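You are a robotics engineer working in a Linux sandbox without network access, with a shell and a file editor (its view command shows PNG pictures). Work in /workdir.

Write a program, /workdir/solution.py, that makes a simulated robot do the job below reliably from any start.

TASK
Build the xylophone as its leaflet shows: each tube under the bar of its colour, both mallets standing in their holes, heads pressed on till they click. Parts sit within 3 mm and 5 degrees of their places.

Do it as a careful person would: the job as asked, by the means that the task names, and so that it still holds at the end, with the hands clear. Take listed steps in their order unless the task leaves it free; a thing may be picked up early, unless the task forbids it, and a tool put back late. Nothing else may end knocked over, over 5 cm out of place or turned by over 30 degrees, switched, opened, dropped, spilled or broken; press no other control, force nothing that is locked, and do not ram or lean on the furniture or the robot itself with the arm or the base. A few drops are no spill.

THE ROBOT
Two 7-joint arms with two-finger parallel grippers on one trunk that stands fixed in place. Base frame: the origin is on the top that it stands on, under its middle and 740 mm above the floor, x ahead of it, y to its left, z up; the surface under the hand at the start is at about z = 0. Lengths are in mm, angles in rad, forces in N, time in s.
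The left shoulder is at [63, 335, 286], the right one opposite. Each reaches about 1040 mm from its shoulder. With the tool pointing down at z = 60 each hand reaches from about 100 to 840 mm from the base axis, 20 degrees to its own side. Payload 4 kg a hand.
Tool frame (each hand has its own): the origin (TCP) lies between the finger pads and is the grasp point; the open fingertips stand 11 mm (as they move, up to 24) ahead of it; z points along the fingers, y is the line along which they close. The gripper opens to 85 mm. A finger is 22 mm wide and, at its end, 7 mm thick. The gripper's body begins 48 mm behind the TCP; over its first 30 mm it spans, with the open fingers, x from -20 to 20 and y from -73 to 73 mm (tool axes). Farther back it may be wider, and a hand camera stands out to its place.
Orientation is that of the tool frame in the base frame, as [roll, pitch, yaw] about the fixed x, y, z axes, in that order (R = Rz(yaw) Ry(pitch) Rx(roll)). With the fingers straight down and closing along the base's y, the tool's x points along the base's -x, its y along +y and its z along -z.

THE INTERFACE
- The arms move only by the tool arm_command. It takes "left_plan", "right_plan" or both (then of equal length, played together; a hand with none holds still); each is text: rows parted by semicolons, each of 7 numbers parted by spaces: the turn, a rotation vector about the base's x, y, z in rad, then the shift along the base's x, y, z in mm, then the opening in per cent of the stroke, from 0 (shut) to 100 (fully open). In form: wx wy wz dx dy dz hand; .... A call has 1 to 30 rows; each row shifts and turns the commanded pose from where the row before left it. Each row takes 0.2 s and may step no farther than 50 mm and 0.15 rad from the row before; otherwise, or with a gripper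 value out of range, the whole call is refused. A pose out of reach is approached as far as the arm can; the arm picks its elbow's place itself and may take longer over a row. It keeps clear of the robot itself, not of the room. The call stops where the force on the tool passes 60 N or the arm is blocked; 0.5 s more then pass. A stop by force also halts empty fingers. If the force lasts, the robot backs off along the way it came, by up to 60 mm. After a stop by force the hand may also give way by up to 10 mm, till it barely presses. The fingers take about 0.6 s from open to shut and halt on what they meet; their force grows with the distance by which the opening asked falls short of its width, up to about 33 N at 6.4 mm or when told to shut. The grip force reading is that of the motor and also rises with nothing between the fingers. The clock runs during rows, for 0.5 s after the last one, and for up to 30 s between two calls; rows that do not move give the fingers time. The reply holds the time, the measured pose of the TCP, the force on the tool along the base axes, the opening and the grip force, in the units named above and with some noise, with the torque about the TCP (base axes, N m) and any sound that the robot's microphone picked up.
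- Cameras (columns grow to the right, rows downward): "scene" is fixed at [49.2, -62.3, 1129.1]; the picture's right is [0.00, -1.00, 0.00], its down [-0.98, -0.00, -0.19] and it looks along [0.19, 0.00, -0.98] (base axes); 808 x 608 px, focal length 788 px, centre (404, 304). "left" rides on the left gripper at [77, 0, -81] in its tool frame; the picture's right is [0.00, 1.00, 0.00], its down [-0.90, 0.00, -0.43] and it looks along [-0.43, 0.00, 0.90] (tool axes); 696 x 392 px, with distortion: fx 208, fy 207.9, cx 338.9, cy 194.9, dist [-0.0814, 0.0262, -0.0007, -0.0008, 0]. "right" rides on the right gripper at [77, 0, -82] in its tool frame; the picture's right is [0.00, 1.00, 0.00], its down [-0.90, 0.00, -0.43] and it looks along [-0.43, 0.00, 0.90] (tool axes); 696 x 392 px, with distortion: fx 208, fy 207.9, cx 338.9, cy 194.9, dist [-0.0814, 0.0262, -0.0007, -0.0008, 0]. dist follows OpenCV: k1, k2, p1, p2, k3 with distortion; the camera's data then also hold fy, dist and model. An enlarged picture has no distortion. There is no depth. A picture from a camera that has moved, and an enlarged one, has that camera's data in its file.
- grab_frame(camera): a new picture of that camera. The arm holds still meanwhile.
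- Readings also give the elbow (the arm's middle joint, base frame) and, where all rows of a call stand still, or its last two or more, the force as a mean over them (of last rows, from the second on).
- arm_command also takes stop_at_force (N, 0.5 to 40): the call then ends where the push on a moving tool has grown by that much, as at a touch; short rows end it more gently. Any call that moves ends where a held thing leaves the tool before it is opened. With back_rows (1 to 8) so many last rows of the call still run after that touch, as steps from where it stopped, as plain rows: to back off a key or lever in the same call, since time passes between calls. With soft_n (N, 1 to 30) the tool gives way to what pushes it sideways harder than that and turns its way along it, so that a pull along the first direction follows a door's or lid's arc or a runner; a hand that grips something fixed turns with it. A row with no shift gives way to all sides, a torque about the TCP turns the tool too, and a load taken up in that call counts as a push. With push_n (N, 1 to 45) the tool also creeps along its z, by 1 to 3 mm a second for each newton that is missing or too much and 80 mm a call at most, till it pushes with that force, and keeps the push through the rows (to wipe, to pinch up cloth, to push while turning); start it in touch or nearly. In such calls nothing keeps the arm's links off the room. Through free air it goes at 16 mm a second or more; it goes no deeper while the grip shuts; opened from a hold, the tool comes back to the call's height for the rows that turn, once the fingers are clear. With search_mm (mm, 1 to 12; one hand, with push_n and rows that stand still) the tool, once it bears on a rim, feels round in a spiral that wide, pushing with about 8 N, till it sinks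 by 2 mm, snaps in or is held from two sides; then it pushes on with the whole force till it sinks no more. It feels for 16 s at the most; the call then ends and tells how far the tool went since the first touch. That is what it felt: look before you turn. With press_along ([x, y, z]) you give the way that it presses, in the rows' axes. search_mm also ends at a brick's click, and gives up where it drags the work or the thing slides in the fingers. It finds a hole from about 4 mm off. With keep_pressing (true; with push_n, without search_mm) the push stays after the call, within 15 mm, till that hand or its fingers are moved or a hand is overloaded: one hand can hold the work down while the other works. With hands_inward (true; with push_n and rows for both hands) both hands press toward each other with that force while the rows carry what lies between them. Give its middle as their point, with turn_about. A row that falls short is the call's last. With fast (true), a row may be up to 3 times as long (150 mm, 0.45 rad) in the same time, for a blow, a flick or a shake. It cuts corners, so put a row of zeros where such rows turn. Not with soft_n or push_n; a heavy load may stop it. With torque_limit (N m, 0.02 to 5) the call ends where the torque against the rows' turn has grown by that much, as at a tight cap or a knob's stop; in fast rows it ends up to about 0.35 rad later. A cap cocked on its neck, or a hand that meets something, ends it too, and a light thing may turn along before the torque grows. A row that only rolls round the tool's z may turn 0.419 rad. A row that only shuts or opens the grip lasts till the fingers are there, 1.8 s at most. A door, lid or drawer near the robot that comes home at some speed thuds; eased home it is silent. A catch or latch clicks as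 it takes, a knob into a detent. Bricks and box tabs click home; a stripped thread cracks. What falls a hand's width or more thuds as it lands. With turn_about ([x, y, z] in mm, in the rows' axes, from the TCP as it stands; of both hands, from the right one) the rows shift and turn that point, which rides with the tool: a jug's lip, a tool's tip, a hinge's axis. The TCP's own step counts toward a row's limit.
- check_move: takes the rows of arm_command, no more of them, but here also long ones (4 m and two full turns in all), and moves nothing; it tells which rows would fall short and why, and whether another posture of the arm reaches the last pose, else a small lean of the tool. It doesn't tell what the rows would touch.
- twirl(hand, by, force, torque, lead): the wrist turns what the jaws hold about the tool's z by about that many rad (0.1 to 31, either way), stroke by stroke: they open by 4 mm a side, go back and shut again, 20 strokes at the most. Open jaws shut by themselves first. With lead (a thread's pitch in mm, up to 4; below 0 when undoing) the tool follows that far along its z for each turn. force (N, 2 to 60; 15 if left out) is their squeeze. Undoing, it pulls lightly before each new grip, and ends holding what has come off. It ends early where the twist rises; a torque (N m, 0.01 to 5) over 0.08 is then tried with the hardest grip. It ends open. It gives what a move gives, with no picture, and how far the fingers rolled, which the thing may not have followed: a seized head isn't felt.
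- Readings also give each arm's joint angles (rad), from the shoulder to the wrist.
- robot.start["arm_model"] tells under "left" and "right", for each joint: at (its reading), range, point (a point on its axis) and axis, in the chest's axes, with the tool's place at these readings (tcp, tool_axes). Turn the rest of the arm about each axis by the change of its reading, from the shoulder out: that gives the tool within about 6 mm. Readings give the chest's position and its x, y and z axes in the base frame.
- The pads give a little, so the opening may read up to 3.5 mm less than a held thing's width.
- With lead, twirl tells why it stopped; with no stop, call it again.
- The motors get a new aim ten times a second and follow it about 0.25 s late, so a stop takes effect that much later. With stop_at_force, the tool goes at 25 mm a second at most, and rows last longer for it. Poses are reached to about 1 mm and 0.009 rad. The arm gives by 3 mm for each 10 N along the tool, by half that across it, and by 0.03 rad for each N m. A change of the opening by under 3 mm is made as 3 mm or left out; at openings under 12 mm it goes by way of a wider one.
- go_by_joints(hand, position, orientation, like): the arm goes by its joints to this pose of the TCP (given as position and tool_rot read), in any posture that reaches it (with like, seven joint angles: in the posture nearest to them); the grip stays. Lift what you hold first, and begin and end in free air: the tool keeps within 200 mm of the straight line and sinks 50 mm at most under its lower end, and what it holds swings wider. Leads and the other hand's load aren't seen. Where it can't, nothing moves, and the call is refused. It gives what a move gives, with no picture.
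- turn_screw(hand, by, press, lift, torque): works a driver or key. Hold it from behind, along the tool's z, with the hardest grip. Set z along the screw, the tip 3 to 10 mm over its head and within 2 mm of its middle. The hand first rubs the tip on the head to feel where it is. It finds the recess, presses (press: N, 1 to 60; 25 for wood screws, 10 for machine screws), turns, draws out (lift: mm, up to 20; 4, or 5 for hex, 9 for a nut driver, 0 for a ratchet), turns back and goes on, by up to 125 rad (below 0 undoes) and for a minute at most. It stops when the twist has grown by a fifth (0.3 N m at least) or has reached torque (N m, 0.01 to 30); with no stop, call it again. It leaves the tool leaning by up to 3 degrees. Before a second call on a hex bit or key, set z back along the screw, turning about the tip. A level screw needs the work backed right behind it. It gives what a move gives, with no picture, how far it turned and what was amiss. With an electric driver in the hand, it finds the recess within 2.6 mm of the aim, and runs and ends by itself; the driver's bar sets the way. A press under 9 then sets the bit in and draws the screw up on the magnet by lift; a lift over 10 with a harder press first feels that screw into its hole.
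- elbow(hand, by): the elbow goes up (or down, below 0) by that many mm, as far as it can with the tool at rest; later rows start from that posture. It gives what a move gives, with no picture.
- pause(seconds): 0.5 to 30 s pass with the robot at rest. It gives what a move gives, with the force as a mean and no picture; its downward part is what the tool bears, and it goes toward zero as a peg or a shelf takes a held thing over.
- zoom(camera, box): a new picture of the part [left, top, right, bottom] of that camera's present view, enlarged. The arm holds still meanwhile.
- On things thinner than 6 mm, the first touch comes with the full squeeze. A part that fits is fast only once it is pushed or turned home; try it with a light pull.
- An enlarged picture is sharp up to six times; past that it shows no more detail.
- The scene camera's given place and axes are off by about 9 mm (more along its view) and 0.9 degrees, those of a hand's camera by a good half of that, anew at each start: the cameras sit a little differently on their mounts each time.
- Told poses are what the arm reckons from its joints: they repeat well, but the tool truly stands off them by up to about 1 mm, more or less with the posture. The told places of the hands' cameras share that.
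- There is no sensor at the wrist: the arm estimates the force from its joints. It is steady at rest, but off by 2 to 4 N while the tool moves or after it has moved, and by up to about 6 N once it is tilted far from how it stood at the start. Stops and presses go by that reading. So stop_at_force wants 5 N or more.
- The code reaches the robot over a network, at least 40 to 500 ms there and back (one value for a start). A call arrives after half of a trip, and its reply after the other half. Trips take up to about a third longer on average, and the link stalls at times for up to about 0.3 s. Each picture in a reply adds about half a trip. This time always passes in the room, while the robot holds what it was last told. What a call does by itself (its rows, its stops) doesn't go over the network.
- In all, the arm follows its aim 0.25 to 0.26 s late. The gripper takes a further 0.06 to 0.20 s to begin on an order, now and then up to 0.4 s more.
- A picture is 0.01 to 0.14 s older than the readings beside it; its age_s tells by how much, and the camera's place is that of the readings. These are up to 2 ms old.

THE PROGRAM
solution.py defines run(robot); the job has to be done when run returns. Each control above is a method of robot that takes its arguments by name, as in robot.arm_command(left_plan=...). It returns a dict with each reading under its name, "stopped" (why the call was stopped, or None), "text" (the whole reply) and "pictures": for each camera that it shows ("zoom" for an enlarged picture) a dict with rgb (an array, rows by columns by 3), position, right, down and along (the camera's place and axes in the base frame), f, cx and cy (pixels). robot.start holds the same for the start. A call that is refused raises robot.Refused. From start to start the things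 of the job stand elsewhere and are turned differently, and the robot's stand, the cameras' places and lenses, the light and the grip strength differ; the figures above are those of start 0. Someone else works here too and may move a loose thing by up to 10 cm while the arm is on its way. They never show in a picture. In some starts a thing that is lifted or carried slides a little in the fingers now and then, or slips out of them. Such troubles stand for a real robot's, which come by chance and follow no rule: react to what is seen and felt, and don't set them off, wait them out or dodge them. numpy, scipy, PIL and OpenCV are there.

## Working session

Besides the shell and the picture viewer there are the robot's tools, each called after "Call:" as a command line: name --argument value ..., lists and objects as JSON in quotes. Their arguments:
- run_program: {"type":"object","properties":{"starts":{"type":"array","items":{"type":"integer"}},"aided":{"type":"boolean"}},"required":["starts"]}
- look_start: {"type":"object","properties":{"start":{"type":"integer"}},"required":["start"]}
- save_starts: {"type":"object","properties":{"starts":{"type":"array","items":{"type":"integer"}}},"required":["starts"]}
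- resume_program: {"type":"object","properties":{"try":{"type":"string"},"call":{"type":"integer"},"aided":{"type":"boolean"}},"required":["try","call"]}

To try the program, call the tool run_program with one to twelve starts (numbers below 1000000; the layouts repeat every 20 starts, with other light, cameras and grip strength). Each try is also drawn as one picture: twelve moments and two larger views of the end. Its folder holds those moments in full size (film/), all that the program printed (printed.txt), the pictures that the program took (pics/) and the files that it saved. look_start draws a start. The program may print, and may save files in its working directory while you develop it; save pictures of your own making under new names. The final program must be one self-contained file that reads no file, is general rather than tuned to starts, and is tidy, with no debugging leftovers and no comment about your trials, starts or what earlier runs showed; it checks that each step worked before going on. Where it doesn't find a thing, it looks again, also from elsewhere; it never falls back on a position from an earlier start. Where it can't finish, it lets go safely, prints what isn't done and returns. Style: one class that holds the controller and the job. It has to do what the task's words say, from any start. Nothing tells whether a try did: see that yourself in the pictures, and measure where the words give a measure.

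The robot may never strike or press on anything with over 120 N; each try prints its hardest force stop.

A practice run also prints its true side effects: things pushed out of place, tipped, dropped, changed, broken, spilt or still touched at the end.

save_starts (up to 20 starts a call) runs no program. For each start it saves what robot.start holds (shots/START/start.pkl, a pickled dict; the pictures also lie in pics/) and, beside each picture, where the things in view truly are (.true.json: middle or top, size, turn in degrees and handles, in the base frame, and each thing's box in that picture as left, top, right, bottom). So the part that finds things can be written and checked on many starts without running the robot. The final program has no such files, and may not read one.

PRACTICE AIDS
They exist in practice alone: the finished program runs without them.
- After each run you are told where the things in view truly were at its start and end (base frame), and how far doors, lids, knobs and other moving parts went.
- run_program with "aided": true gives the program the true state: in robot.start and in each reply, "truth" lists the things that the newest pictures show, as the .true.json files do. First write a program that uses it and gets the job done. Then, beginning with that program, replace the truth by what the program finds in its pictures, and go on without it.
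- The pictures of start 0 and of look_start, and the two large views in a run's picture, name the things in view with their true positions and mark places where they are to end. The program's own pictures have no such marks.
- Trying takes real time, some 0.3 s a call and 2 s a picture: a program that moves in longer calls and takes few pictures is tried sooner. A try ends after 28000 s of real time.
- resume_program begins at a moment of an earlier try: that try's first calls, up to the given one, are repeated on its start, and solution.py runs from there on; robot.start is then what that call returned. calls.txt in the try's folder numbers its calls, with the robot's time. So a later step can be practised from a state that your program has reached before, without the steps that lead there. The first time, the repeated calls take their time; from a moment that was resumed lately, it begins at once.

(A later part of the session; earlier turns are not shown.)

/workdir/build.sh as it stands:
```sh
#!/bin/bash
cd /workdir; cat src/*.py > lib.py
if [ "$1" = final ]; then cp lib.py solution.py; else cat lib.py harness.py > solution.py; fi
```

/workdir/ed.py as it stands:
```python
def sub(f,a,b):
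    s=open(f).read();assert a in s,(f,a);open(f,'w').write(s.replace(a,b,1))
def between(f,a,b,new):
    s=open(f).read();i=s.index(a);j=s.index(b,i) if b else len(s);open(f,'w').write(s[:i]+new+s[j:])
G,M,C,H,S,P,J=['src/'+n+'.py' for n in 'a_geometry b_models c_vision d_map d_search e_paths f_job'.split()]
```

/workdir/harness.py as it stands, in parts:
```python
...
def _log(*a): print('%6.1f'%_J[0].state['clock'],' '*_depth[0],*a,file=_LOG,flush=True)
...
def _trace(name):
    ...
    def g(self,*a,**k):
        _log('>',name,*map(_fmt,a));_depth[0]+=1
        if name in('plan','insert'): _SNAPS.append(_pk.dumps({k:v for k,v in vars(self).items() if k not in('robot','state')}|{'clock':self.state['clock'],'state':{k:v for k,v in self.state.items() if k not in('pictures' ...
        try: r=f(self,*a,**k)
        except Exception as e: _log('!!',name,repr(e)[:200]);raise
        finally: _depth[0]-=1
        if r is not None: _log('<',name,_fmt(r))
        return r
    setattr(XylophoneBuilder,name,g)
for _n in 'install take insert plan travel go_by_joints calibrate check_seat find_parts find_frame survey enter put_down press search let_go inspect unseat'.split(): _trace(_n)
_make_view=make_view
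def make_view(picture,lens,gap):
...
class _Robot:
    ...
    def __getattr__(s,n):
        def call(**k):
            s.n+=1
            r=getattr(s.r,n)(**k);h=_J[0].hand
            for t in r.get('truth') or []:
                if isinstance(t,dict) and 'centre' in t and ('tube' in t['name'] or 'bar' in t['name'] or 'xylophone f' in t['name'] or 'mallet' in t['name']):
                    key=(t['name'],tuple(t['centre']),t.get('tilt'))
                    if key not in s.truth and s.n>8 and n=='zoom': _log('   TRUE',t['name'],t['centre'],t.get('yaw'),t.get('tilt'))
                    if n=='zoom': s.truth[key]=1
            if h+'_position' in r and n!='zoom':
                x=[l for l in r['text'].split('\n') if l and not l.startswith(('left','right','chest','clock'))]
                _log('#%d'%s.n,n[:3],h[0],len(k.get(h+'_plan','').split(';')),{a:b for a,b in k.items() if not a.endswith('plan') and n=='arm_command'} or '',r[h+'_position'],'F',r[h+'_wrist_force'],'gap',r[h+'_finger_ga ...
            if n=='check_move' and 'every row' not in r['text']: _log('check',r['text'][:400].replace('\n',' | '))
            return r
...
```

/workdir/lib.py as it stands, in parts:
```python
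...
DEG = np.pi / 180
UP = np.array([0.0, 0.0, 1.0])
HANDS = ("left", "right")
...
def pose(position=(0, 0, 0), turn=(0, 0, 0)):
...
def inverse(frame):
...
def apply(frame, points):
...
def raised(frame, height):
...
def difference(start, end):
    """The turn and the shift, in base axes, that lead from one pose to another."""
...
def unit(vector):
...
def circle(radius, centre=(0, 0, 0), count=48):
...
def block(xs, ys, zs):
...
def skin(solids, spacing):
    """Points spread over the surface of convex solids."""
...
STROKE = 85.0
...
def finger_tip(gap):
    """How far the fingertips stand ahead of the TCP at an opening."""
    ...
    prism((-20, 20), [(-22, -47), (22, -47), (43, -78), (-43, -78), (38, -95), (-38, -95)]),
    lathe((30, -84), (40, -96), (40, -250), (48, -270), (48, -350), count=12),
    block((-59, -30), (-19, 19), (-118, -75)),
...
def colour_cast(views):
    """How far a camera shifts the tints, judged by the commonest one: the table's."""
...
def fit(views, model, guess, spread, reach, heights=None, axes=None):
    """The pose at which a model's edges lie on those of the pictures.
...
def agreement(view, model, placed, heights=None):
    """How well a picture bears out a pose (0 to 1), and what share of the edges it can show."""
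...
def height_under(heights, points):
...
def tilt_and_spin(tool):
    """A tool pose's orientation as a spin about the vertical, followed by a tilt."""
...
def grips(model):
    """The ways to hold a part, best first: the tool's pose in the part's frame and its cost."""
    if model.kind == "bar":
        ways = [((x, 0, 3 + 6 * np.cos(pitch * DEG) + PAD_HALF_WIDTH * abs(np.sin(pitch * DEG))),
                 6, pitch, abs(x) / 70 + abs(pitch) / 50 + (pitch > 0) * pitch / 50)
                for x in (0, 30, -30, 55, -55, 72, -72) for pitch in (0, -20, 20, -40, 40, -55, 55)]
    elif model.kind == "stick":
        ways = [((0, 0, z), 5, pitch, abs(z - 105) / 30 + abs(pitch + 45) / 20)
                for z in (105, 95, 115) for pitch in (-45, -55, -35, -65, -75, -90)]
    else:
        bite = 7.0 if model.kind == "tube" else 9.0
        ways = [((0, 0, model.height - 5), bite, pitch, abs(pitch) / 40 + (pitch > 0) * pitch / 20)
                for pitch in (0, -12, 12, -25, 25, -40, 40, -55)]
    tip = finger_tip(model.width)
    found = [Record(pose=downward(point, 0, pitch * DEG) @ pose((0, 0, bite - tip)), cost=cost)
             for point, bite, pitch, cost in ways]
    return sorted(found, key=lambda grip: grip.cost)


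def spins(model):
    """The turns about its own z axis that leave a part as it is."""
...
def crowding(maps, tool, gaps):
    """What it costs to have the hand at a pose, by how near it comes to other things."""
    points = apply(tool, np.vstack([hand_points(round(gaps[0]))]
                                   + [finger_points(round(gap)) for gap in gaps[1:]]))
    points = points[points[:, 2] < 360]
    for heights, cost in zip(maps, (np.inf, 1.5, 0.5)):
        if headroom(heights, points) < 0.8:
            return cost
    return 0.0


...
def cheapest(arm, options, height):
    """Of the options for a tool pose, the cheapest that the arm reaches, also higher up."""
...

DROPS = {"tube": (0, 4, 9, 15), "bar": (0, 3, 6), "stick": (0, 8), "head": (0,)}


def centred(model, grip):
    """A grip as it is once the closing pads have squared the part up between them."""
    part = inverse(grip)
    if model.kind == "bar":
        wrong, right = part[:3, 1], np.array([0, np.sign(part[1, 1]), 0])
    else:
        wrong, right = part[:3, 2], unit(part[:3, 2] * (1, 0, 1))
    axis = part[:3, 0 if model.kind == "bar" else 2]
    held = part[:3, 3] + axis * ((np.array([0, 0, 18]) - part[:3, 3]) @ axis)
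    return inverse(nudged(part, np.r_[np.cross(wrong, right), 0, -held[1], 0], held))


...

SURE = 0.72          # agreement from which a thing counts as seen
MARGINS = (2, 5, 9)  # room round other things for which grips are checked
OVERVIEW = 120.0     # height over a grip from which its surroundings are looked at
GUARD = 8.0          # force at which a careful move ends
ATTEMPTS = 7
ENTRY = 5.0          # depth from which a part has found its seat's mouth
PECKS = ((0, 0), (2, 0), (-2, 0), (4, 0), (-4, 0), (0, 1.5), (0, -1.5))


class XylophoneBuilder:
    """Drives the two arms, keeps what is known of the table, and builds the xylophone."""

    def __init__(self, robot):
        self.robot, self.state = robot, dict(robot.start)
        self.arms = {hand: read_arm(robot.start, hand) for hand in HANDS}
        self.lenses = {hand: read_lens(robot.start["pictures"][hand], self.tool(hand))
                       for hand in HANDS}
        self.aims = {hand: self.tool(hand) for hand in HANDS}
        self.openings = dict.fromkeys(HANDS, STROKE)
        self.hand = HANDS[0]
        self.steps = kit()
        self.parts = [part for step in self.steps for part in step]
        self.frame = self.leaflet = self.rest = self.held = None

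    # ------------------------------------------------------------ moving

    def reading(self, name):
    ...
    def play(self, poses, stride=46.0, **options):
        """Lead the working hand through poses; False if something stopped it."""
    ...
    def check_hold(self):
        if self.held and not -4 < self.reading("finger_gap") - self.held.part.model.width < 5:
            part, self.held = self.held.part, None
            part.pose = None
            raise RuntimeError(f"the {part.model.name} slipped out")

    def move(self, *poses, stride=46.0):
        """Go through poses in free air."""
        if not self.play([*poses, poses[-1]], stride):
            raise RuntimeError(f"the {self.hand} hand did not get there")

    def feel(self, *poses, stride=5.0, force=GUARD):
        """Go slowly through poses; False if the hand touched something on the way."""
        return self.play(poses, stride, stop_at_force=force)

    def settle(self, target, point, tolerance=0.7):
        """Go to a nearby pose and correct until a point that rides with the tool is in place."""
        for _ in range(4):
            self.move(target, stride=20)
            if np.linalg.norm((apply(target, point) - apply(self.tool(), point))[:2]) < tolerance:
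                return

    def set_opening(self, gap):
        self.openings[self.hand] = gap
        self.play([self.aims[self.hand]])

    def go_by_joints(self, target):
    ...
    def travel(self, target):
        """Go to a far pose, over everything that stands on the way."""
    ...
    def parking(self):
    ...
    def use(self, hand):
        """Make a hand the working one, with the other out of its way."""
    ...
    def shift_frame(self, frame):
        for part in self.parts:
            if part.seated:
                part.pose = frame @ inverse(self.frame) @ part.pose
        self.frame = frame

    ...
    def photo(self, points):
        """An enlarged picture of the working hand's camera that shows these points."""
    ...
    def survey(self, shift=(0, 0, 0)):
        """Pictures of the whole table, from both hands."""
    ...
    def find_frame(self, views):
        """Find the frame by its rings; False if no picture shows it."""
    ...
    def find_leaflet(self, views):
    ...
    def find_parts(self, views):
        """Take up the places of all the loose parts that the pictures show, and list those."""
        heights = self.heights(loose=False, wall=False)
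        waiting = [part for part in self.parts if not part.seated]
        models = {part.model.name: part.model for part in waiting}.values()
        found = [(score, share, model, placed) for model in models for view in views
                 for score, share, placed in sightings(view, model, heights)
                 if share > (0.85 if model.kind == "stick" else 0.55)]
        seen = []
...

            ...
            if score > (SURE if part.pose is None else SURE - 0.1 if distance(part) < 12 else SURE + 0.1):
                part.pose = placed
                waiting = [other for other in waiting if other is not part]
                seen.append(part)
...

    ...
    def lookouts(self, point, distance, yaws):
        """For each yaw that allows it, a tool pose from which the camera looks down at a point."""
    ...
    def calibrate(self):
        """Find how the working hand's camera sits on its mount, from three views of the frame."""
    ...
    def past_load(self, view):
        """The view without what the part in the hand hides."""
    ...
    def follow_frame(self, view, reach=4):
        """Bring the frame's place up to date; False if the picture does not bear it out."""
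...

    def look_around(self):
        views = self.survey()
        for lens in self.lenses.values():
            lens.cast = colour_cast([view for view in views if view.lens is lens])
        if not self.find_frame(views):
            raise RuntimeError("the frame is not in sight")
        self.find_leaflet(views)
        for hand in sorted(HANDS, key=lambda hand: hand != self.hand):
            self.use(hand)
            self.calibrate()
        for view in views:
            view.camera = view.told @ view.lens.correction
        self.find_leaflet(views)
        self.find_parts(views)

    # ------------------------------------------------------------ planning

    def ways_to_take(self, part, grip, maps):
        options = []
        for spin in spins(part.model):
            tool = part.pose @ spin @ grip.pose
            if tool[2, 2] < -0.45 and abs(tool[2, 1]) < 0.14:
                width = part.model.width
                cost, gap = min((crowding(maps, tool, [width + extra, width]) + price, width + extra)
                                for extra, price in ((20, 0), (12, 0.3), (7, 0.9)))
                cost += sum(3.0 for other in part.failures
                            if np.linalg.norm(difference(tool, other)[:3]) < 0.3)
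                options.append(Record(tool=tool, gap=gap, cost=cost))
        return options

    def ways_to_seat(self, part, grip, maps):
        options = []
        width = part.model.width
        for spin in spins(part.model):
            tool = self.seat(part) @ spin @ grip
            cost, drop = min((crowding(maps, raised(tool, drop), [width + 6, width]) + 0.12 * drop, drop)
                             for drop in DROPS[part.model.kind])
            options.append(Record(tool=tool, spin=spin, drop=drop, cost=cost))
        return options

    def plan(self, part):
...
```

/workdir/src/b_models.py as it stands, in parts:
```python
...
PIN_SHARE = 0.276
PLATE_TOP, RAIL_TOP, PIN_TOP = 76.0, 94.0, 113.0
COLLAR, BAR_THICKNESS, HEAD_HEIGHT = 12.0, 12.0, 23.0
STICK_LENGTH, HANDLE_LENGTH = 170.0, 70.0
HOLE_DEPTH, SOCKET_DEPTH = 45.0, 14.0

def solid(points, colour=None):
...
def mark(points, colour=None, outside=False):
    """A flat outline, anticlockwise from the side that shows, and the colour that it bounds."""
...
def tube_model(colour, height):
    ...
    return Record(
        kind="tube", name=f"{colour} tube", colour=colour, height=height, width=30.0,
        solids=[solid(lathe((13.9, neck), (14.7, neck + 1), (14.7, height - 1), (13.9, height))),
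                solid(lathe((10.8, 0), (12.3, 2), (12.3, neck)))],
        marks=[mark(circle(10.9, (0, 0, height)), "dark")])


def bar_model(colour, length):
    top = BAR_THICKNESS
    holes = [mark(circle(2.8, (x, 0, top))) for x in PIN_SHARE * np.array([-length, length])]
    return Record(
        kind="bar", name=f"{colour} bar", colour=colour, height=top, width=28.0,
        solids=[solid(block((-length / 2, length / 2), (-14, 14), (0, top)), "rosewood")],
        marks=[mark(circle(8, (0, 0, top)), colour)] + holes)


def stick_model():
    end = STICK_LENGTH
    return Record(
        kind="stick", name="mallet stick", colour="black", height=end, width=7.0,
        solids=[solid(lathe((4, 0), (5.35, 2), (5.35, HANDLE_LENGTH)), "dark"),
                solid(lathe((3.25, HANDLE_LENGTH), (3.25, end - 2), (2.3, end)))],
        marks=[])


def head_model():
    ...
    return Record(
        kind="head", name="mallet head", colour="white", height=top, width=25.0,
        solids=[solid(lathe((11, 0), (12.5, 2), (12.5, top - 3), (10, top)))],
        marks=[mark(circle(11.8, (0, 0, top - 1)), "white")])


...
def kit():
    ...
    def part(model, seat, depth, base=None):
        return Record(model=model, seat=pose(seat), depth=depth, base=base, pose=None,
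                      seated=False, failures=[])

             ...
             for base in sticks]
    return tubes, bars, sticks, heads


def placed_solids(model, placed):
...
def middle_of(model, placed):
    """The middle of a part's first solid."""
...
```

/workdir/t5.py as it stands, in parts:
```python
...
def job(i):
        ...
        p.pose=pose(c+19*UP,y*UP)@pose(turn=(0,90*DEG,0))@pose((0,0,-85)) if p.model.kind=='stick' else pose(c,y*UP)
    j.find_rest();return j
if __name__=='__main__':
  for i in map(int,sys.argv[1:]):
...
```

```bash
cd /workdir && cp -r src old/src_012 && python - <<'E'
from ed import *
sub(G,'(40, -250), (48, -270), (48, -350), count=12)','(42, -240), (56, -265), (56, -360), count=12)')
# models
sub(M,'''        kind="tube", name=f"{colour} tube", colour=colour, height=height, width=30.0,
''','''        kind="tube", name=f"{colour} tube", colour=colour, height=height, width=30.0,
        feet=[(0, 0, 0)], entry=4.0, drops=(0, 4, 9, 15),
''')
between(M,'def bar_model','def stick_model','''def bar_model(colour, length):
    top = BAR_THICKNESS
    holes = [(side * PIN_SHARE * length, 0, top) for side in (-1, 1)]
    return Record(
        kind="bar", name=f"{colour} bar", colour=colour, height=top, width=28.0,
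        feet=holes, entry=2.2, drops=(0, 3, 6),
        solids=[solid(block((-length / 2, length / 2), (-14, 14), (0, top)), "rosewood")],
        marks=[mark(circle(8, (0, 0, top)), colour)] + [mark(circle(2.8, hole)) for hole in holes])


''')
sub(M,'''height=end, width=7.0,
''','''height=end, width=7.0,
        feet=[(0, 0, 0)], entry=4.0, drops=(0, 8),
''')
sub(M,'''height=top, width=25.0,
''','''height=top, width=25.0,
        feet=[(0, 0, 0)], entry=3.0, drops=(0,),
''')
sub(M,'SOCKET_DEPTH = 45.0, 14.0','SOCKET_DEPTH = 45.0, 13.5')
sub(M,'''                      seated=False, failures=[])''','''                      last_seen=None, seated=False, failures=[], setbacks=0)''')
between(P,'DROPS = {','def centred','')
sub(P,'''    points = points[points[:, 2] < 360]
''','''    points[:, 2] -= 0.06 * np.maximum(np.linalg.norm(points - tool[:3, 3], axis=1) - 35, 0)
''')
sub(P,'''                for z in (105, 95, 115) for pitch in (-45, -55, -35, -65, -75, -90)]
''','''                for z in (105, 95, 115) for pitch in (-45, -55, -35, -65, -75, -90)]
        ways.append(((0, 0, 90), 3, -90, 3))
''')

between(J,'SURE = ','class Xylo','''SURE = 0.72          # agreement from which a thing counts as seen
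MARGINS = (2, 5, 9)  # room round other things for which grips are checked
OVERVIEW = 120.0     # height over a grip from which its surroundings are looked at
GUARD = 8.0          # force at which a careful move ends
SETBACKS = 8         # how often the work on one part may go wrong
PRESSES = (12, 17, 22, 27, 32, 38)
PECKS = ((0, 0), (0, 0), (0, 1.5), (0, -1.5), (2, 0), (-2, 0), (4, 0), (-4, 0))


''')
between(J,'    def move(self','    def set_opening','''    def move(self, *poses, stride=46.0):
        """Go through poses in free air."""
        arrived = self.play([*poses, poses[-1]], stride)
        if not arrived and (self.state["stopped"] or not self.play(poses[-1:] * 2, stride)):
            raise RuntimeError(f"the {self.hand} hand did not get there")

    def feel(self, *poses, stride=5.0, force=GUARD):
        """Go slowly through poses; False if the hand touched something on the way."""
        return self.play(poses, stride, stop_at_force=force)

    def settle(self, target, tolerance=0.7):
        """Go to a nearby pose and correct until the held part's feet are in place."""
        feet = apply(inverse(self.held.grip), self.held.part.model.feet)
        for _ in range(4):
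            self.move(target, stride=20)
            if np.linalg.norm(apply(target - self.tool(), feet)[:, :2], axis=1).max() < tolerance:
                return

''')
sub(J,'''            part, self.held = self.held.part, None
            part.pose = None
''','''            part, self.held = self.held.part, None
            part.pose, part.last_seen = None, self.reading("position") * (1, 1, 0)
''')
sub(J,'''            if part.seated:
                part.pose = frame''','''            if part.seated:
                part.pose = frame''')
sub(J,'''                part.pose = placed
                waiting =''','''                part.pose, part.last_seen = placed, middle_of(model, placed)
                waiting =''')
sub(J,'''        self.frame = self.leaflet = self.rest = self.held = None
''','''        self.frame = self.leaflet = self.rest = self.held = None
        self.frame_moved = False
        self.places = []
''')
between(J,'    def look_around','XXXX' and None,'''    def look_around(self):
        """The first look: the frame, the leaflet, the cameras' mounts and the parts."""
        views = self.survey()
        for lens in self.lenses.values():
            lens.cast = colour_cast([view for view in views if view.lens is lens])
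        if not self.find_frame(views) and not self.find_frame(self.survey(ELSEWHERE)):
            raise RuntimeError("the frame is not in sight")
        self.find_leaflet(views)
        for hand in sorted(HANDS, key=lambda hand: hand != self.hand):
            self.use(hand)
            self.calibrate()
        for view in views:
            view.camera = view.told @ view.lens.correction
        self.find_leaflet(views)
        self.places = [(part.model, part.pose) for part in self.find_parts(views)]

    def searches(self, point):
        """Ever wider looks: round a point, over the whole table, and over it from elsewhere."""
        if point is not None:
            for tool in self.lookouts(point, 330, (0, 1.5, -1.5)):
                self.travel(tool)
                yield [self.past_load(self.photo(circle(220, point)))]
        for shift in () if self.held else ((0, 0, 0), ELSEWHERE):
            yield self.survey(shift)

    def look_for_frame(self):
        for views in self.searches(apply(self.frame, (0, 0, PLATE_TOP))):
            if self.find_frame(views):
                self.frame_moved = False
                return
        raise RuntimeError("the frame is not in sight")

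    def look_for(self, part):
        self.set_opening(STROKE)
        for views in self.searches(part.last_seen):
            self.find_parts(views)
            if part.pose is not None or any(self.sits(part, view) for view in views):
                return
        raise RuntimeError(f"the {part.model.name} is not in sight")

    def sits(self, part, view):
        """Whether a picture shows a part in its seat; it then counts as seated."""
        seat, heights = self.seat(part), self.heights(without=part, wall=False)
        placed = fit([view], part.model, seat, (0.02, 0.02, 0.005, 0.4, 0.4, 4), 4, heights,
                     pose(apply(seat, (0, 0, part.depth / 2))))
        score, share = agreement(view, part.model, placed, heights)
        if score > 0.55 and share > 0.3 and not part.base:
            part.pose, part.seated = placed, abs(placed[2, 3] - seat[2, 3]) < 3
        return part.seated

    # ------------------------------------------------------------ planning

    def due(self):
        """The parts of the leaflet's first unfinished step that are not yet seated."""
        waiting = ([part for part in step if not part.seated] for step in self.steps)
        return next(filter(None, waiting), [])

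    def spare_places(self, part):
        """Poses in which a part can be set aside, where parts were at first."""
        heights, places = self.heights(12, without=part), []
        for model, placed in self.places:
            middle = middle_of(model, placed) * (1, 1, 0)
            if part.model.kind in ("tube", "head"):
                x, y, _ = np.abs(apply(inverse(self.frame), middle))
                if x > 170 or y > 200:
                    places.append(pose(middle))
            elif model.kind == part.model.kind and np.ptp(model.solids[0].points) >= np.ptp(
                    part.model.solids[0].points):
                places.append(placed)
        body = skin([piece.points for piece in part.model.solids], 8)
        floor = 21 if part.model.kind == "stick" else 0
        return [placed for placed in places if height_under(heights, apply(placed, body)).max() <= floor]

    def ways_to_take(self, part, grip, maps):
        options = []
        for spin in spins(part.model):
            tool = part.pose @ spin @ grip.pose
            if tool[2, 2] < -0.45 and abs(tool[2, 1]) < 0.14:
                width = part.model.width
                cost, gap = min((crowding(maps, tool, [width + extra, width]) + price, width + extra)
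                                for extra, price in ((20, 0), (12, 0.3), (7, 0.9)))
                cost += sum(3.0 for other in part.failures
                            if np.linalg.norm(difference(tool, other)[:3]) < 0.3)
                options.append(Record(tool=tool, gap=gap, cost=cost))
        return options

    def ways_to_leave(self, part, grip, maps, goals):
        options = []
        width = part.model.width
        for goal, spin in product(goals, spins(part.model)[::1 if len(goals) == 1 else 3]):
            tool = goal @ spin @ grip
            drops = part.model.drops if goal[2, 3] > 20 or len(goals) == 1 else (0,)
            cost, drop = min((crowding(maps, raised(tool, drop), [width + 6, width]) + 0.12 * drop, drop)
                             for drop in drops)
            options.append(Record(tool=tool, goal=goal, spin=spin, drop=drop, cost=cost))
        return options

    def plan_for(self, part, goals):
        """The cheapest hand and grip that both take a part and bring it to a goal, or None."""
        maps = [self.heights(margin, without=part) for margin in MARGINS]
        best = None
        for grip in grips(part.model):
            if best and grip.cost >= best.cost:
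                break
            takes = self.ways_to_take(part, grip, maps)
            if all(np.isinf(option.cost) for option in takes):
                continue
            leaves = self.ways_to_leave(part, grip.pose, maps, goals)
            for hand in HANDS:
                take = self.lenses[hand].sure and cheapest(self.arms[hand], takes, OVERVIEW)
                leave = take and cheapest(self.arms[hand], leaves, part.depth + 60)
                if leave:
                    cost = grip.cost + take.cost + leave.cost + 1.0 * (hand != self.hand)
                    if not best or cost < best.cost:
                        best = Record(hand=hand, take=take, leave=leave, cost=cost)
        return best

    def plan(self, part):
        """How to seat a part if it is due, or else how to set it aside; None if neither goes."""
        due = any(part is other for other in self.due())
        plan = due and self.plan_for(part, [self.seat(part)])
        if plan:
            return Record(**vars(plan), aside=False)
        places = [placed for placed in self.spare_places(part) if np.abs(placed - part.pose).max() > 0.5
                  and np.linalg.norm(placed[:3, 3] - part.pose[:3, 3]) > 8]
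        plan = places and self.plan_for(part, places)
        return Record(**vars(plan), aside=True) if plan else None

    def neighbours(self, point, reach):
        """The loose parts round a point, the nearest first."""
        def distance(part):
            return np.linalg.norm((middle_of(part.model, part.pose) - point)[:2])

        loose = [part for part in self.parts if part.pose is not None and not part.seated]
        return sorted((part for part in loose if distance(part) < reach), key=distance)

    def trapped_by(self, part):
        """A loose part that would be hard to take from under this one, once it is seated."""
        if part.model.kind != "bar":
            return None
        for other in self.neighbours(self.seat(part)[:3, 3], 220):
            if other is not part:
                now = self.ease(other)
                placed, part.pose = part.pose, self.seat(part)
                later = self.ease(other)
                part.pose = placed
                if later > max(now + 1, 2.5) and self.plan(other):
                    return other
        return None

    def ease(self, part):
        """The cost of the best grip on a part, wherever it is to go."""
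        maps = [self.heights(margin, without=part) for margin in MARGINS]
        best = np.inf
        for grip in grips(part.model):
            if grip.cost < best:
                takes = self.ways_to_take(part, grip, maps)
                for arm in self.arms.values():
                    take = takes and cheapest(arm, takes, OVERVIEW)
                    best = min(best, grip.cost + take.cost) if take else best
        return best

    def choose(self, waiting):
        """The part to handle next: one that is due, or one that is in the way."""
        waiting = sorted(waiting, key=lambda part: part.setbacks)
        for part in waiting:
            if self.plan(part):
                return self.trapped_by(part) or part
        for part in waiting:
            for other in self.neighbours(middle_of(part.model, part.pose), 170)[1:]:
                if self.plan(other):
                    return other
        raise RuntimeError(f"there is no grip on the {waiting[0].model.name}")

    # ------------------------------------------------------------ taking

    def confirm(self, part, view=None):
        """Measure a resting part's place anew."""
        view = view or self.photo(np.vstack(placed_solids(part.model, part.pose)))
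        heights = self.heights(without=part, loose=False, wall=False)
        placed = fit([view], part.model, part.pose, (1e-4, 1e-4, 0.03, 3, 3, 0.05), 4, heights,
                     pose(middle_of(part.model, part.pose)))
        if agreement(view, part.model, placed, heights)[0] < 0.55:
            part.pose = None
            raise RuntimeError(f"the {part.model.name} is not where it was")
        part.pose = placed

    def hover(self, part):
        """Go over a part and look at it and its surroundings, until the plan for it holds."""
        looked_from = None
        for _ in range(4):
            plan = self.plan(part)
            if not plan:
                break
            above = raised(plan.take.tool, OVERVIEW)
            if looked_from is not None and plan.hand == self.hand:
                if (np.abs(difference(looked_from, above)) < [0.3] * 3 + [20] * 3).all():
                    return plan
            self.use(plan.hand)
            self.openings[self.hand] = STROKE
            self.travel(above)
            looked_from, view = above, self.photo(circle(120, middle_of(part.model, part.pose)))
            if not any(part is seen for seen in self.find_parts([view])):
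                self.confirm(part, view)
        raise RuntimeError(f"there is no grip on the {part.model.name}")

    def take(self, part):
        """Pick a part up, with looks at it from close by and just before the fingers shut."""
        plan = self.hover(part)
        grip = inverse(part.pose) @ plan.take.tool
        self.openings[self.hand] = plan.take.gap
        self.move(raised(plan.take.tool, OVERVIEW), raised(plan.take.tool, 30), stride=30)
        try:
            self.confirm(part)
            tool = part.pose @ grip
            if not self.feel(raised(tool, 20), tool):
                part.failures.append(tool)
                raise RuntimeError(f"the fingers touched something beside the {part.model.name}")
            self.confirm(part)
            self.set_opening(0)
            self.held = Record(part=part, grip=centred(part.model, inverse(part.pose) @ self.tool()))
            self.check_hold()
        except RuntimeError:
            self.let_go(plan.take.gap)
            raise
        self.move(raised(self.tool(), 40), stride=15)
        return plan

    def let_go(self, gap):
        """Open the fingers and draw the hand up."""
        self.held = None
        self.set_opening(gap)
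        self.move(raised(self.tool(), 25), stride=10)
        self.move(raised(self.tool(), 70), stride=30)

    def measure_grip(self, view):
        """Find how the part sits between the fingers, in case it has slid."""
        model = self.held.part.model
        axes = view.tool @ pose((0, 0, finger_tip(model.width) - 6))
        guess = view.tool @ inverse(self.held.grip)
        firm = fit([view], model, guess, (0.01, 1e-4, 0.01, 0.02, 0.7, 0.02), 2, axes=axes)
        slid = fit([view], model, guess, (0.01, 0.06, 0.01, 2, 0.7, 2), 8, axes=axes)
        scores = [agreement(view, model, placed)[0] for placed in (firm, slid)]
        if max(scores) < 0.35:
            raise RuntimeError(f"the {model.name} is not seen between the fingers")
        has_slid = scores[1] > scores[0] + (0.08 if model.kind in ("tube", "head") else -0.02)
        self.held.grip = inverse(slid if has_slid else firm) @ view.tool

    # ------------------------------------------------------------ seating

    def carry(self, part, goals, height):
        """Bring the held part over the best of its goals."""
        maps = [self.heights(margin) for margin in MARGINS]
        leave = cheapest(self.arms[self.hand], self.ways_to_leave(part, self.held.grip, maps, goals), height)
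        if not leave:
            raise RuntimeError(f"there is no room to set the {part.model.name} down")
        self.travel(raised(leave.tool, height))
        return leave

    def aim(self, part, spin):
        """Look at the held part and its seat: the tool's poses at the seat's mouth and in the seat."""
        placed = self.tool() @ inverse(self.held.grip)
        view = self.photo(np.vstack([placed_solids(part.model, placed)[0], circle(15, placed[:3, 3]),
                                     circle(35, self.seat(part)[:3, 3] + part.depth * UP)]))
        self.measure_grip(view)
        if not self.follow_frame(view):
            self.frame_moved = True
            raise RuntimeError("the frame is not where it was")
        home = self.seat(part) @ spin @ self.held.grip
        lean = self.follow_stick(part.base, view) if part.base else np.zeros(3)
        return pose(lean + part.depth * UP) @ home, home

    def follow_stick(self, stick, view):
        """How far the tip of a standing stick leans out of the upright."""
        heights, upright = self.heights(without=stick, wall=False), self.seat(stick)
        stick.pose = fit([self.past_load(view)], stick.model, stick.pose, (0.02, 0.02, 1e-4, 0.3, 0.3, 0.1),
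                         4, heights, pose(apply(upright, (0, 0, HOLE_DEPTH / 2))))
        return apply(stick.pose, (0, 0, STICK_LENGTH)) - apply(upright, (0, 0, STICK_LENGTH))

    def enter(self, part, mouth, drop):
        """Lower the held part from over its seat's mouth; False if it does not go in."""
        def depth():
            return mouth[2, 3] - self.tool()[2, 3]

        self.settle(raised(mouth, 4))
        self.feel(raised(mouth, -7), stride=2)
        if depth() < part.model.entry or part.base:
            return depth() > part.model.entry
        way = part.depth - drop - 0.5
        self.feel(raised(self.aims[self.hand], depth() - way), force=1.5 * GUARD)
        return depth() > 0.6 * way

    def press(self, home):
        """Push the held head down its stick, harder each time until it clicks, and stand it upright."""
        def upright(depth):
            return raised(home, self.tool()[2, 3] - home[2, 3] - depth)

        self.settle(upright(0))
        for force in PRESSES:
            self.feel(upright(24), stride=2, force=force)
            if "snap" in self.state["text"]:
                self.settle(upright(-0.5))
                return True
        return False

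    def insert(self, part):
        """Carry the held part to its seat, lower it in, let go and check that it sits."""
        leave = self.carry(part, [self.seat(part)], part.depth + 55)
        mouth, home = self.aim(part, leave.spin)
        for along, aside in PECKS:
            self.move(raised(mouth, 30 if part.base else 18), stride=20)
            mouth, home = self.aim(part, leave.spin)
            across = unit(mouth[:3, 1] * (1, 1, 0))
            if self.enter(part, pose(along * np.cross(across, UP) + aside * across) @ mouth, leave.drop):
                break
            self.move(raised(self.tool(), mouth[2, 3] + 8 - self.tool()[2, 3]), stride=10)
        else:
            raise RuntimeError(f"the {part.model.name} does not go in")
        part.seated = bool(part.base) and self.press(home)
        part.pose, part.last_seen = self.seat(part), self.seat(part)[:3, 3]
        self.let_go(part.model.width + 6)
        view = self.photo(np.vstack([circle(70, middle_of(part.model, part.pose)),
                                     *placed_solids(part.model, part.pose)]))
        self.follow_frame(view)
        if part.seated:
            self.follow_stick(part.base, view)
            return
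        part.pose = None
        if not self.sits(part, view):
            raise RuntimeError(f"the {part.model.name} does not sit")

    def set_aside(self, part, places):
        """Set the held part down on the table."""
        leave = self.carry(part, places, 45)
        self.feel(raised(leave.tool, 20), raised(leave.tool, -3))
        part.pose, part.last_seen = leave.goal, middle_of(part.model, leave.goal)
        self.let_go(part.model.width + 12)

    # ------------------------------------------------------------ the whole

    def unfold(self):
        """Bring both arms from their starting postures to the sides."""
        for self.hand in HANDS:
            x, y, _ = self.reading("position")
            self.move(pose((min(x, 420), y, 410) - self.reading("position")) @ self.tool())
        for self.hand in HANDS:
            self.go_by_joints(self.parking())
        self.hand = HANDS[0]

    def advance(self, waiting):
        """Do the next thing that the job needs."""
        if self.frame_moved:
            self.look_for_frame()
            if self.held:
                self.insert(self.held.part)
        elif self.held:
            self.set_aside(self.held.part, self.spare_places(self.held.part))
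        elif any(part.pose is None for part in waiting):
            self.part = next(part for part in waiting if part.pose is None)
            self.look_for(self.part)
        else:
            self.part = waiting[0]
            self.part = self.choose(waiting)
            plan = self.take(self.part)
            if plan.aside:
                self.part.setbacks += 1
                self.set_aside(self.part, [plan.leave.goal])
            else:
                self.insert(self.part)

    def build(self):
        troubles = (RuntimeError, self.robot.Refused)
        self.unfold()
        self.look_around()
        while self.due() and all(part.setbacks < SETBACKS for part in self.parts):
            try:
                self.advance(self.due())
            except troubles as trouble:
                print(trouble)
                self.part.setbacks += 1
        self.travel(self.parking())
        print("Not done:" if self.due() else "Done.", *(part.model.name for part in self.parts if not part.seated))


def run(robot):
    XylophoneBuilder(robot).build()
''')
sub(J,'PRESSES = ','ELSEWHERE = (-70, 110, 0)\nPRESSES = ')
sub(J,'self.rest = self.held = None','self.rest = self.held = self.part = None')
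E
./build.sh; sed -i "s/^    j.find_rest();return j/    j.find_rest();j.places=[(p.model,p.pose) for p in j.parts];return j/" t5.py; python - <<'E'
s=open('/workdir/t5.py').read();i=s.index("if __name__")
open('/workdir/t5.py','w').write(s[:i]+'''def sim(j,out):
    for _ in range(25):
        w=j.due()
        if not w: return True
        try: p=j.choose(w)
        except RuntimeError as e: out.append('NONE '+str(e));return False
        pl=j.plan(p);n=p.model.colour[0]+p.model.kind[0];j.hand=pl.hand;tilt=np.linalg.norm(tilt_and_spin(pl.take.tool)[0])/DEG
        out.append('%s %s%.1f'%(n,pl.hand[0],pl.cost)+(' t%d'%round(tilt) if tilt>1 and p.model.kind!='stick' else '')+(' d%d'%pl.leave.drop if pl.leave.drop else '')+(' ASIDE' if pl.aside else ''))
        p.pose=pl.leave.goal;p.seated=not pl.aside
if __name__=='__main__':
  for i in map(int,sys.argv[1:]):
    j=job(i);out=[];t0=time.time()
    if os.environ.get('REV'): j.steps=(j.steps[0][::-1],*j.steps[1:])
    sim(j,out);print(i,'; '.join(out),round(time.time()-t0),flush=True)
''')
E
sed -i '1a import os' t5.py; export OMP_NUM_THREADS=1 OPENBLAS_NUM_THREADS=1; (REV=1 timeout 550 python t5.py 0 1 2 3 4 5 6 7 8 9 > /tmp/a.txt 2>&1 &  REV=1 timeout 550 python t5.py 10 11 12 13 14 15 16 17 18 19 > /tmp/b.txt 2>&1; wait); cat /tmp/a.txt /tmp/b.txt
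```

```text
0 bt l1.0 d4; gt l1.6 d9; yt l1.1 d4; ot l1.0 d4; rt r2.2 d4; rb r2.9 t20; ob r4.8 d6; yb l3.3 d6; gb l2.4 d6; bb l2.3 d6; bs r2.1; bs r1.0; wh r0.1; wh r0.0 28
1 bt l0.5 d4; gt l1.8 d9; yt l1.3 d4; ot l2.3 t12 d4; rt l1.2 d4; ob l1.9; rb l2.7 t20 d6; yb l2.3 d6; gb l2.7 d6; bb l2.3 d6; bs r2.0; bs r1.0; wh r1.3 t12; wh r0.8 30
2 bt l0.5 d4; gt l2.0 d9; yt l1.1 d4; ot l1.0 d4; rt l0.6 d4; wh l0.2 ASIDE; rb l0.4 t20; ob l2.4 d6; yb l2.3 d6; gb l2.3 d6; bb l2.3 d6; bs r2.0; bs r1.0; wh r0.4 t12; wh r1.0 t25 24
3 bt r1.6 d4; gt r3.0 t25 d15; yt r1.3 t12 d4; ot r1.8 t12 d4; rt r1.1 d4; rb r0.4 t20; ob r5.4 t20 d6; yb r2.5 d6; gb r2.4 d6; bb r2.3 d6; bs r2.8; bs r2.9; wh r0.0; wh r0.3 25
4 bt l0.6 d4; gt l1.6 d9; yt l1.4 t12 d4; ot l1.3 d4; rt l1.1 d4; rb l0.4; ob r3.4 d6; yb l3.3 d6; gb l3.0 t20 d6; bb l2.7 t20 d6; bs r2.8; bs r1.8; wh r0.5 t12; wh r0.7 t12 23
5 bt l1.0 d4; gt l1.6 d9; yt r2.0 d4; ot r1.0 d4; rt r0.5 d4; rb r0.9; ob r2.5 d6; yb l3.3 d6; gb l2.7 t20 d6; bb l2.3 d6; bs r2.3; bs r1.3; wh r0.2; wh r0.7 t25 21
6 bt l0.5 d4; gt l1.6 d9; yt l1.0 d4; ot r2.0 d4; rt r0.6 d4; rb r1.4; ob r3.6 d6; yb l4.1 d6; gb l2.3 d6; bb l2.4 d6; bs r2.2; bs r1.2; wh r0.1; wh r0.2 17
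7 bt r1.9 t12 d4; gt r2.3 t12 d15; yt l2.0 d4; ot l3.0 t25 d9; rt l1.1 d4; rb l0.1; ob l2.4 d6; yb l2.3 d6; gb l3.5 t20 d6; bb l3.1 t20 d6; bs r2.2; bs r1.1; wh l1.3; wh l0.4 24
8 bt r1.8 t12 d4; gt r3.2 t25 d15; yt r1.5 t12 d4; ot r1.3 d4; rt r0.6 d4; rb r1.1; ob r3.7 t20 d6; yb r2.5 d6; gb r2.5 d6; bb r2.5 d6; bs r1.0; bs r1.0; wh r0.0; wh r0.1 23
9 bt l1.2 d4; gt l1.6 d9; yt r2.0 d4; ot r3.0 t40 d15; rt r0.6 d4; rb r0.1; ob r2.4 d6; yb l3.6 d6; gb l3.1 d6; bb l2.4 d6; bs r2.1; bs r1.5; wh r1.1 t40; wh r0.4 t12 28
10 bt l0.5 d4; gt l1.6 d9; yt l1.1 d4; ot l1.5 d4; rt r1.5 d4; ob r2.0 t20; rb l4.1 d6; yb l3.1 t40 d6; gb l2.3 d6; bb l2.3 d6; bs r2.1; bs r1.1; wh r0.2; wh r0.1 26
11 bt r1.7 d4; gt r2.0 d9; yt r1.6 t12 d4; ot r1.8 t12 d4; rt r0.8 d4; ob r3.2 t20; rb r2.7 d6; yb r2.6 d6; gb r2.5 d6; bb r2.4 d6; bs r1.4; bs r1.5; wh r0.2; wh r0.0 31
12 bt r1.5 d4; gt r2.4 t25 d15; yt l2.3 d4; ot r2.8 t12 d4; rt l1.5 d4; rb l0.9 t20; ob r4.9 t20 d6; yb l3.3 d6; gb l2.3 d6; bb l2.3 d6; bs r2.2; bs r1.2; wh r0.8 t25; wh r0.0 31
13 bt r1.6 d4; gt r2.0 d9; yt r1.8 t12 d4; ot r1.0 d4; rt r0.5 d4; rb l1.0; ob l3.1 t20 d6; yb l2.4 d6; gb l2.7 t20 d6; bb l2.5 d6; bs r3.3; bs r2.3; wh r0.6 t25; wh r0.5 26
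14 bt r2.6 t12 d4; gt r2.3 t12 d15; yt r2.8 t25 d15; ot r2.1 t12 d4; rt r2.8 t25 d15; ob r2.2; rb r4.7 t40 d6; yb r2.7 t20 d6; gb r2.7 t20 d6; bb r2.8 t20 d6; bs r1.1; bs r1.3; wh r0.1; wh r0.1 28
15 bt l1.4 d4; gt l1.6 d9; yt l2.0 t12 d4; ot l2.6 t25 d9; rt r1.5 d4; ob r1.1; rb r3.1 d6; yb l3.7 t20 d6; gb l2.7 t20 d6; bb l2.7 t20 d6; bs r2.2; bs r1.2; wh r0.8 t25; wh r0.9 t25 22
16 bt r1.8 t12 d4; gt r1.7 d9; yt r1.1 d4; ot r1.1 d4; rt r2.2 t40 d9; rb r1.4; ob l6.3 t20 d6; wh l2.2 t40 ASIDE; yb r3.3 d6; gb r2.8 d6; bb r2.3 d6; bs r1.3; bs r1.6; wh r0.0; wh r0.0 28
17 bt l0.7 d4; gt l1.8 d9; yt l1.0 d4; ot l1.0 d4; rt r1.5 d4; rb l1.0; ob l3.1 t20 d6; yb l3.1 t20 d6; gb l2.3 d6; bb l2.5 d6; bs r2.1; bs r1.1; wh r0.9 t12; wh r0.0 24
18 bt r1.7 d4; gt r2.0 d9; yt r1.5 t12 d4; ot r1.4 t12 d4; rt r1.0 d4; ob r1.3; rb r3.0 d6; yb r2.6 d6; gb r2.5 d6; bb r2.5 d6; bs r1.6; bs r1.5; wh r0.3; wh r0.5 29
19 bt l0.5 d4; gt l1.9 d9; yt l1.1 d4; ot l1.1 d4; rt l0.5 d4; rb l0.5; yb l0.4; gb r3.4 d6; bb l3.3 d6; NONE there is no grip on the orange bar 21
```

```bash
cd /workdir && sed -i 's/    return tubes, bars, sticks, heads/    return tubes[::-1], bars, sticks, heads/' src/b_models.py && ./build.sh && python truth.py | grep -A2 -- "--- 19" | tail -1; cat > t13.py <<'E'
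from t5 import *
def draw(j,name='v/a.jpg'):
    h=j.heights();im=cv2.applyColorMap(np.clip(np.sqrt(h)*16,0,255).astype(np.uint8),cv2.COLORMAP_JET)[500:1800,300:1150]
    cv2.imwrite(name,im.transpose(1,0,2)[::-1,::-1])
if __name__=='__main__': draw(job(int(sys.argv[1])))
E
python t13.py 19; python - <<'E'
import cv2,numpy as np
a=cv2.imread('/workdir/v/a.jpg');b=cv2.imread('/workdir/shots/19/pics/000_scene.png');a=cv2.resize(a,None,fx=608/850,fy=608/850)
cv2.imwrite('/workdir/v/a.jpg',np.hstack([a,b]))
E
```

```text
redT 347,-208/143; redB 377,293/-92; orangeT 219,57/89; orangeB 494,85/10; yellowT 194,-271/144; yellowB 418,417/-86; greenT 285,-280/-34; greenB 214,181/70; blueT 157,-117/-37; blueB 406,354/-80; stick 461,-294/-108; stick 446,-340/-108; head 421,-222/159; head 265,-344/165; frame 378,-10/-90; stick rest 453,-317/-108
```

View /workdir/v/a.jpg

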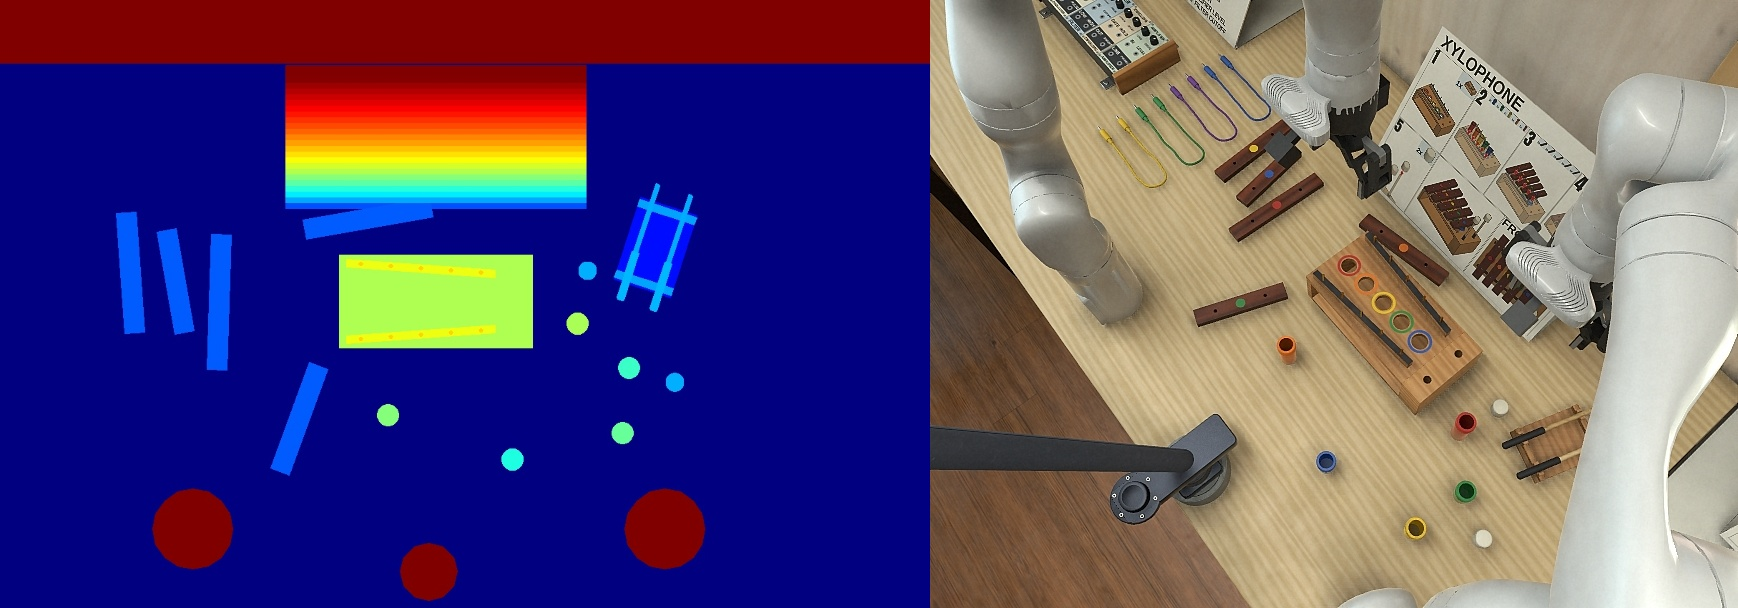

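```bash
cd /workdir && python - <<'E'
from ed import *
f='harness.py'
between(f,"for _n in 'install","_make_view=","for _n in 'take insert choose travel go_by_joints calibrate sits find_parts find_frame survey enter set_aside press look_for look_for_frame let_go plan inspect'.split(): _trace(_n)\n")
sub(f,"if name in('plan','insert')","if name in('choose','insert','look_for','set_aside')")
sub(f,"('tube' in t['name'] or 'bar' in t['name'] or 'xylophone f' in t['name'] or 'mallet' in t['name'])","True")
sub(f,"""                    if key not in s.truth and s.n>8 and n=='zoom': _log""","""                    if key not in s.truth and s.n>30 and n=='zoom': _log""")
sub(f,"            if n=='check_move'","            if 'heard' in r.get('text','') and not s.truth.get('k'): s.truth['k']=1;_log('keys',{k:v for k,v in r.items() if not k.startswith(('left','right','truth','text','chest'))})\n            if n=='check_move'")
E
./build.sh; cat > sm.sh <<'E'
#!/bin/bash
# sm.sh batch : summary
for d in runs/$1_start*; do echo "== $d $(tail -1 $d/log.txt | cut -c1-60)"; grep -h "!!" $d/log.txt | awk '{t=$1; $1="";$2="";$3=""; if($0!=p) print "  ",t,$0; p=$0}' | cut -c1-150 | head -${2:-12}
awk '/> insert/{printf "%s%s:",substr($4,1,1),substr($5,1,1)} /> enter/{split($8,a,"|"); z=a[1]; f=1} f&&/stop_at_force/{s=$0; sub(/.*0} \[/,"",s); split(s,b,"[],[]"); if($0~/stopped/) printf "%.1f! ", b[3]-z; else printf ". "; f=0} /> press/{p=1} p&&/heard: snap/{s=$0; sub(/.*force.: /,"",s); sub(/}.*/,"",s); printf "snap%s ",s; p=0} END{print ""}' $d/log.txt; done
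E
chmod +x sm.sh
```

```text
(no output)
```

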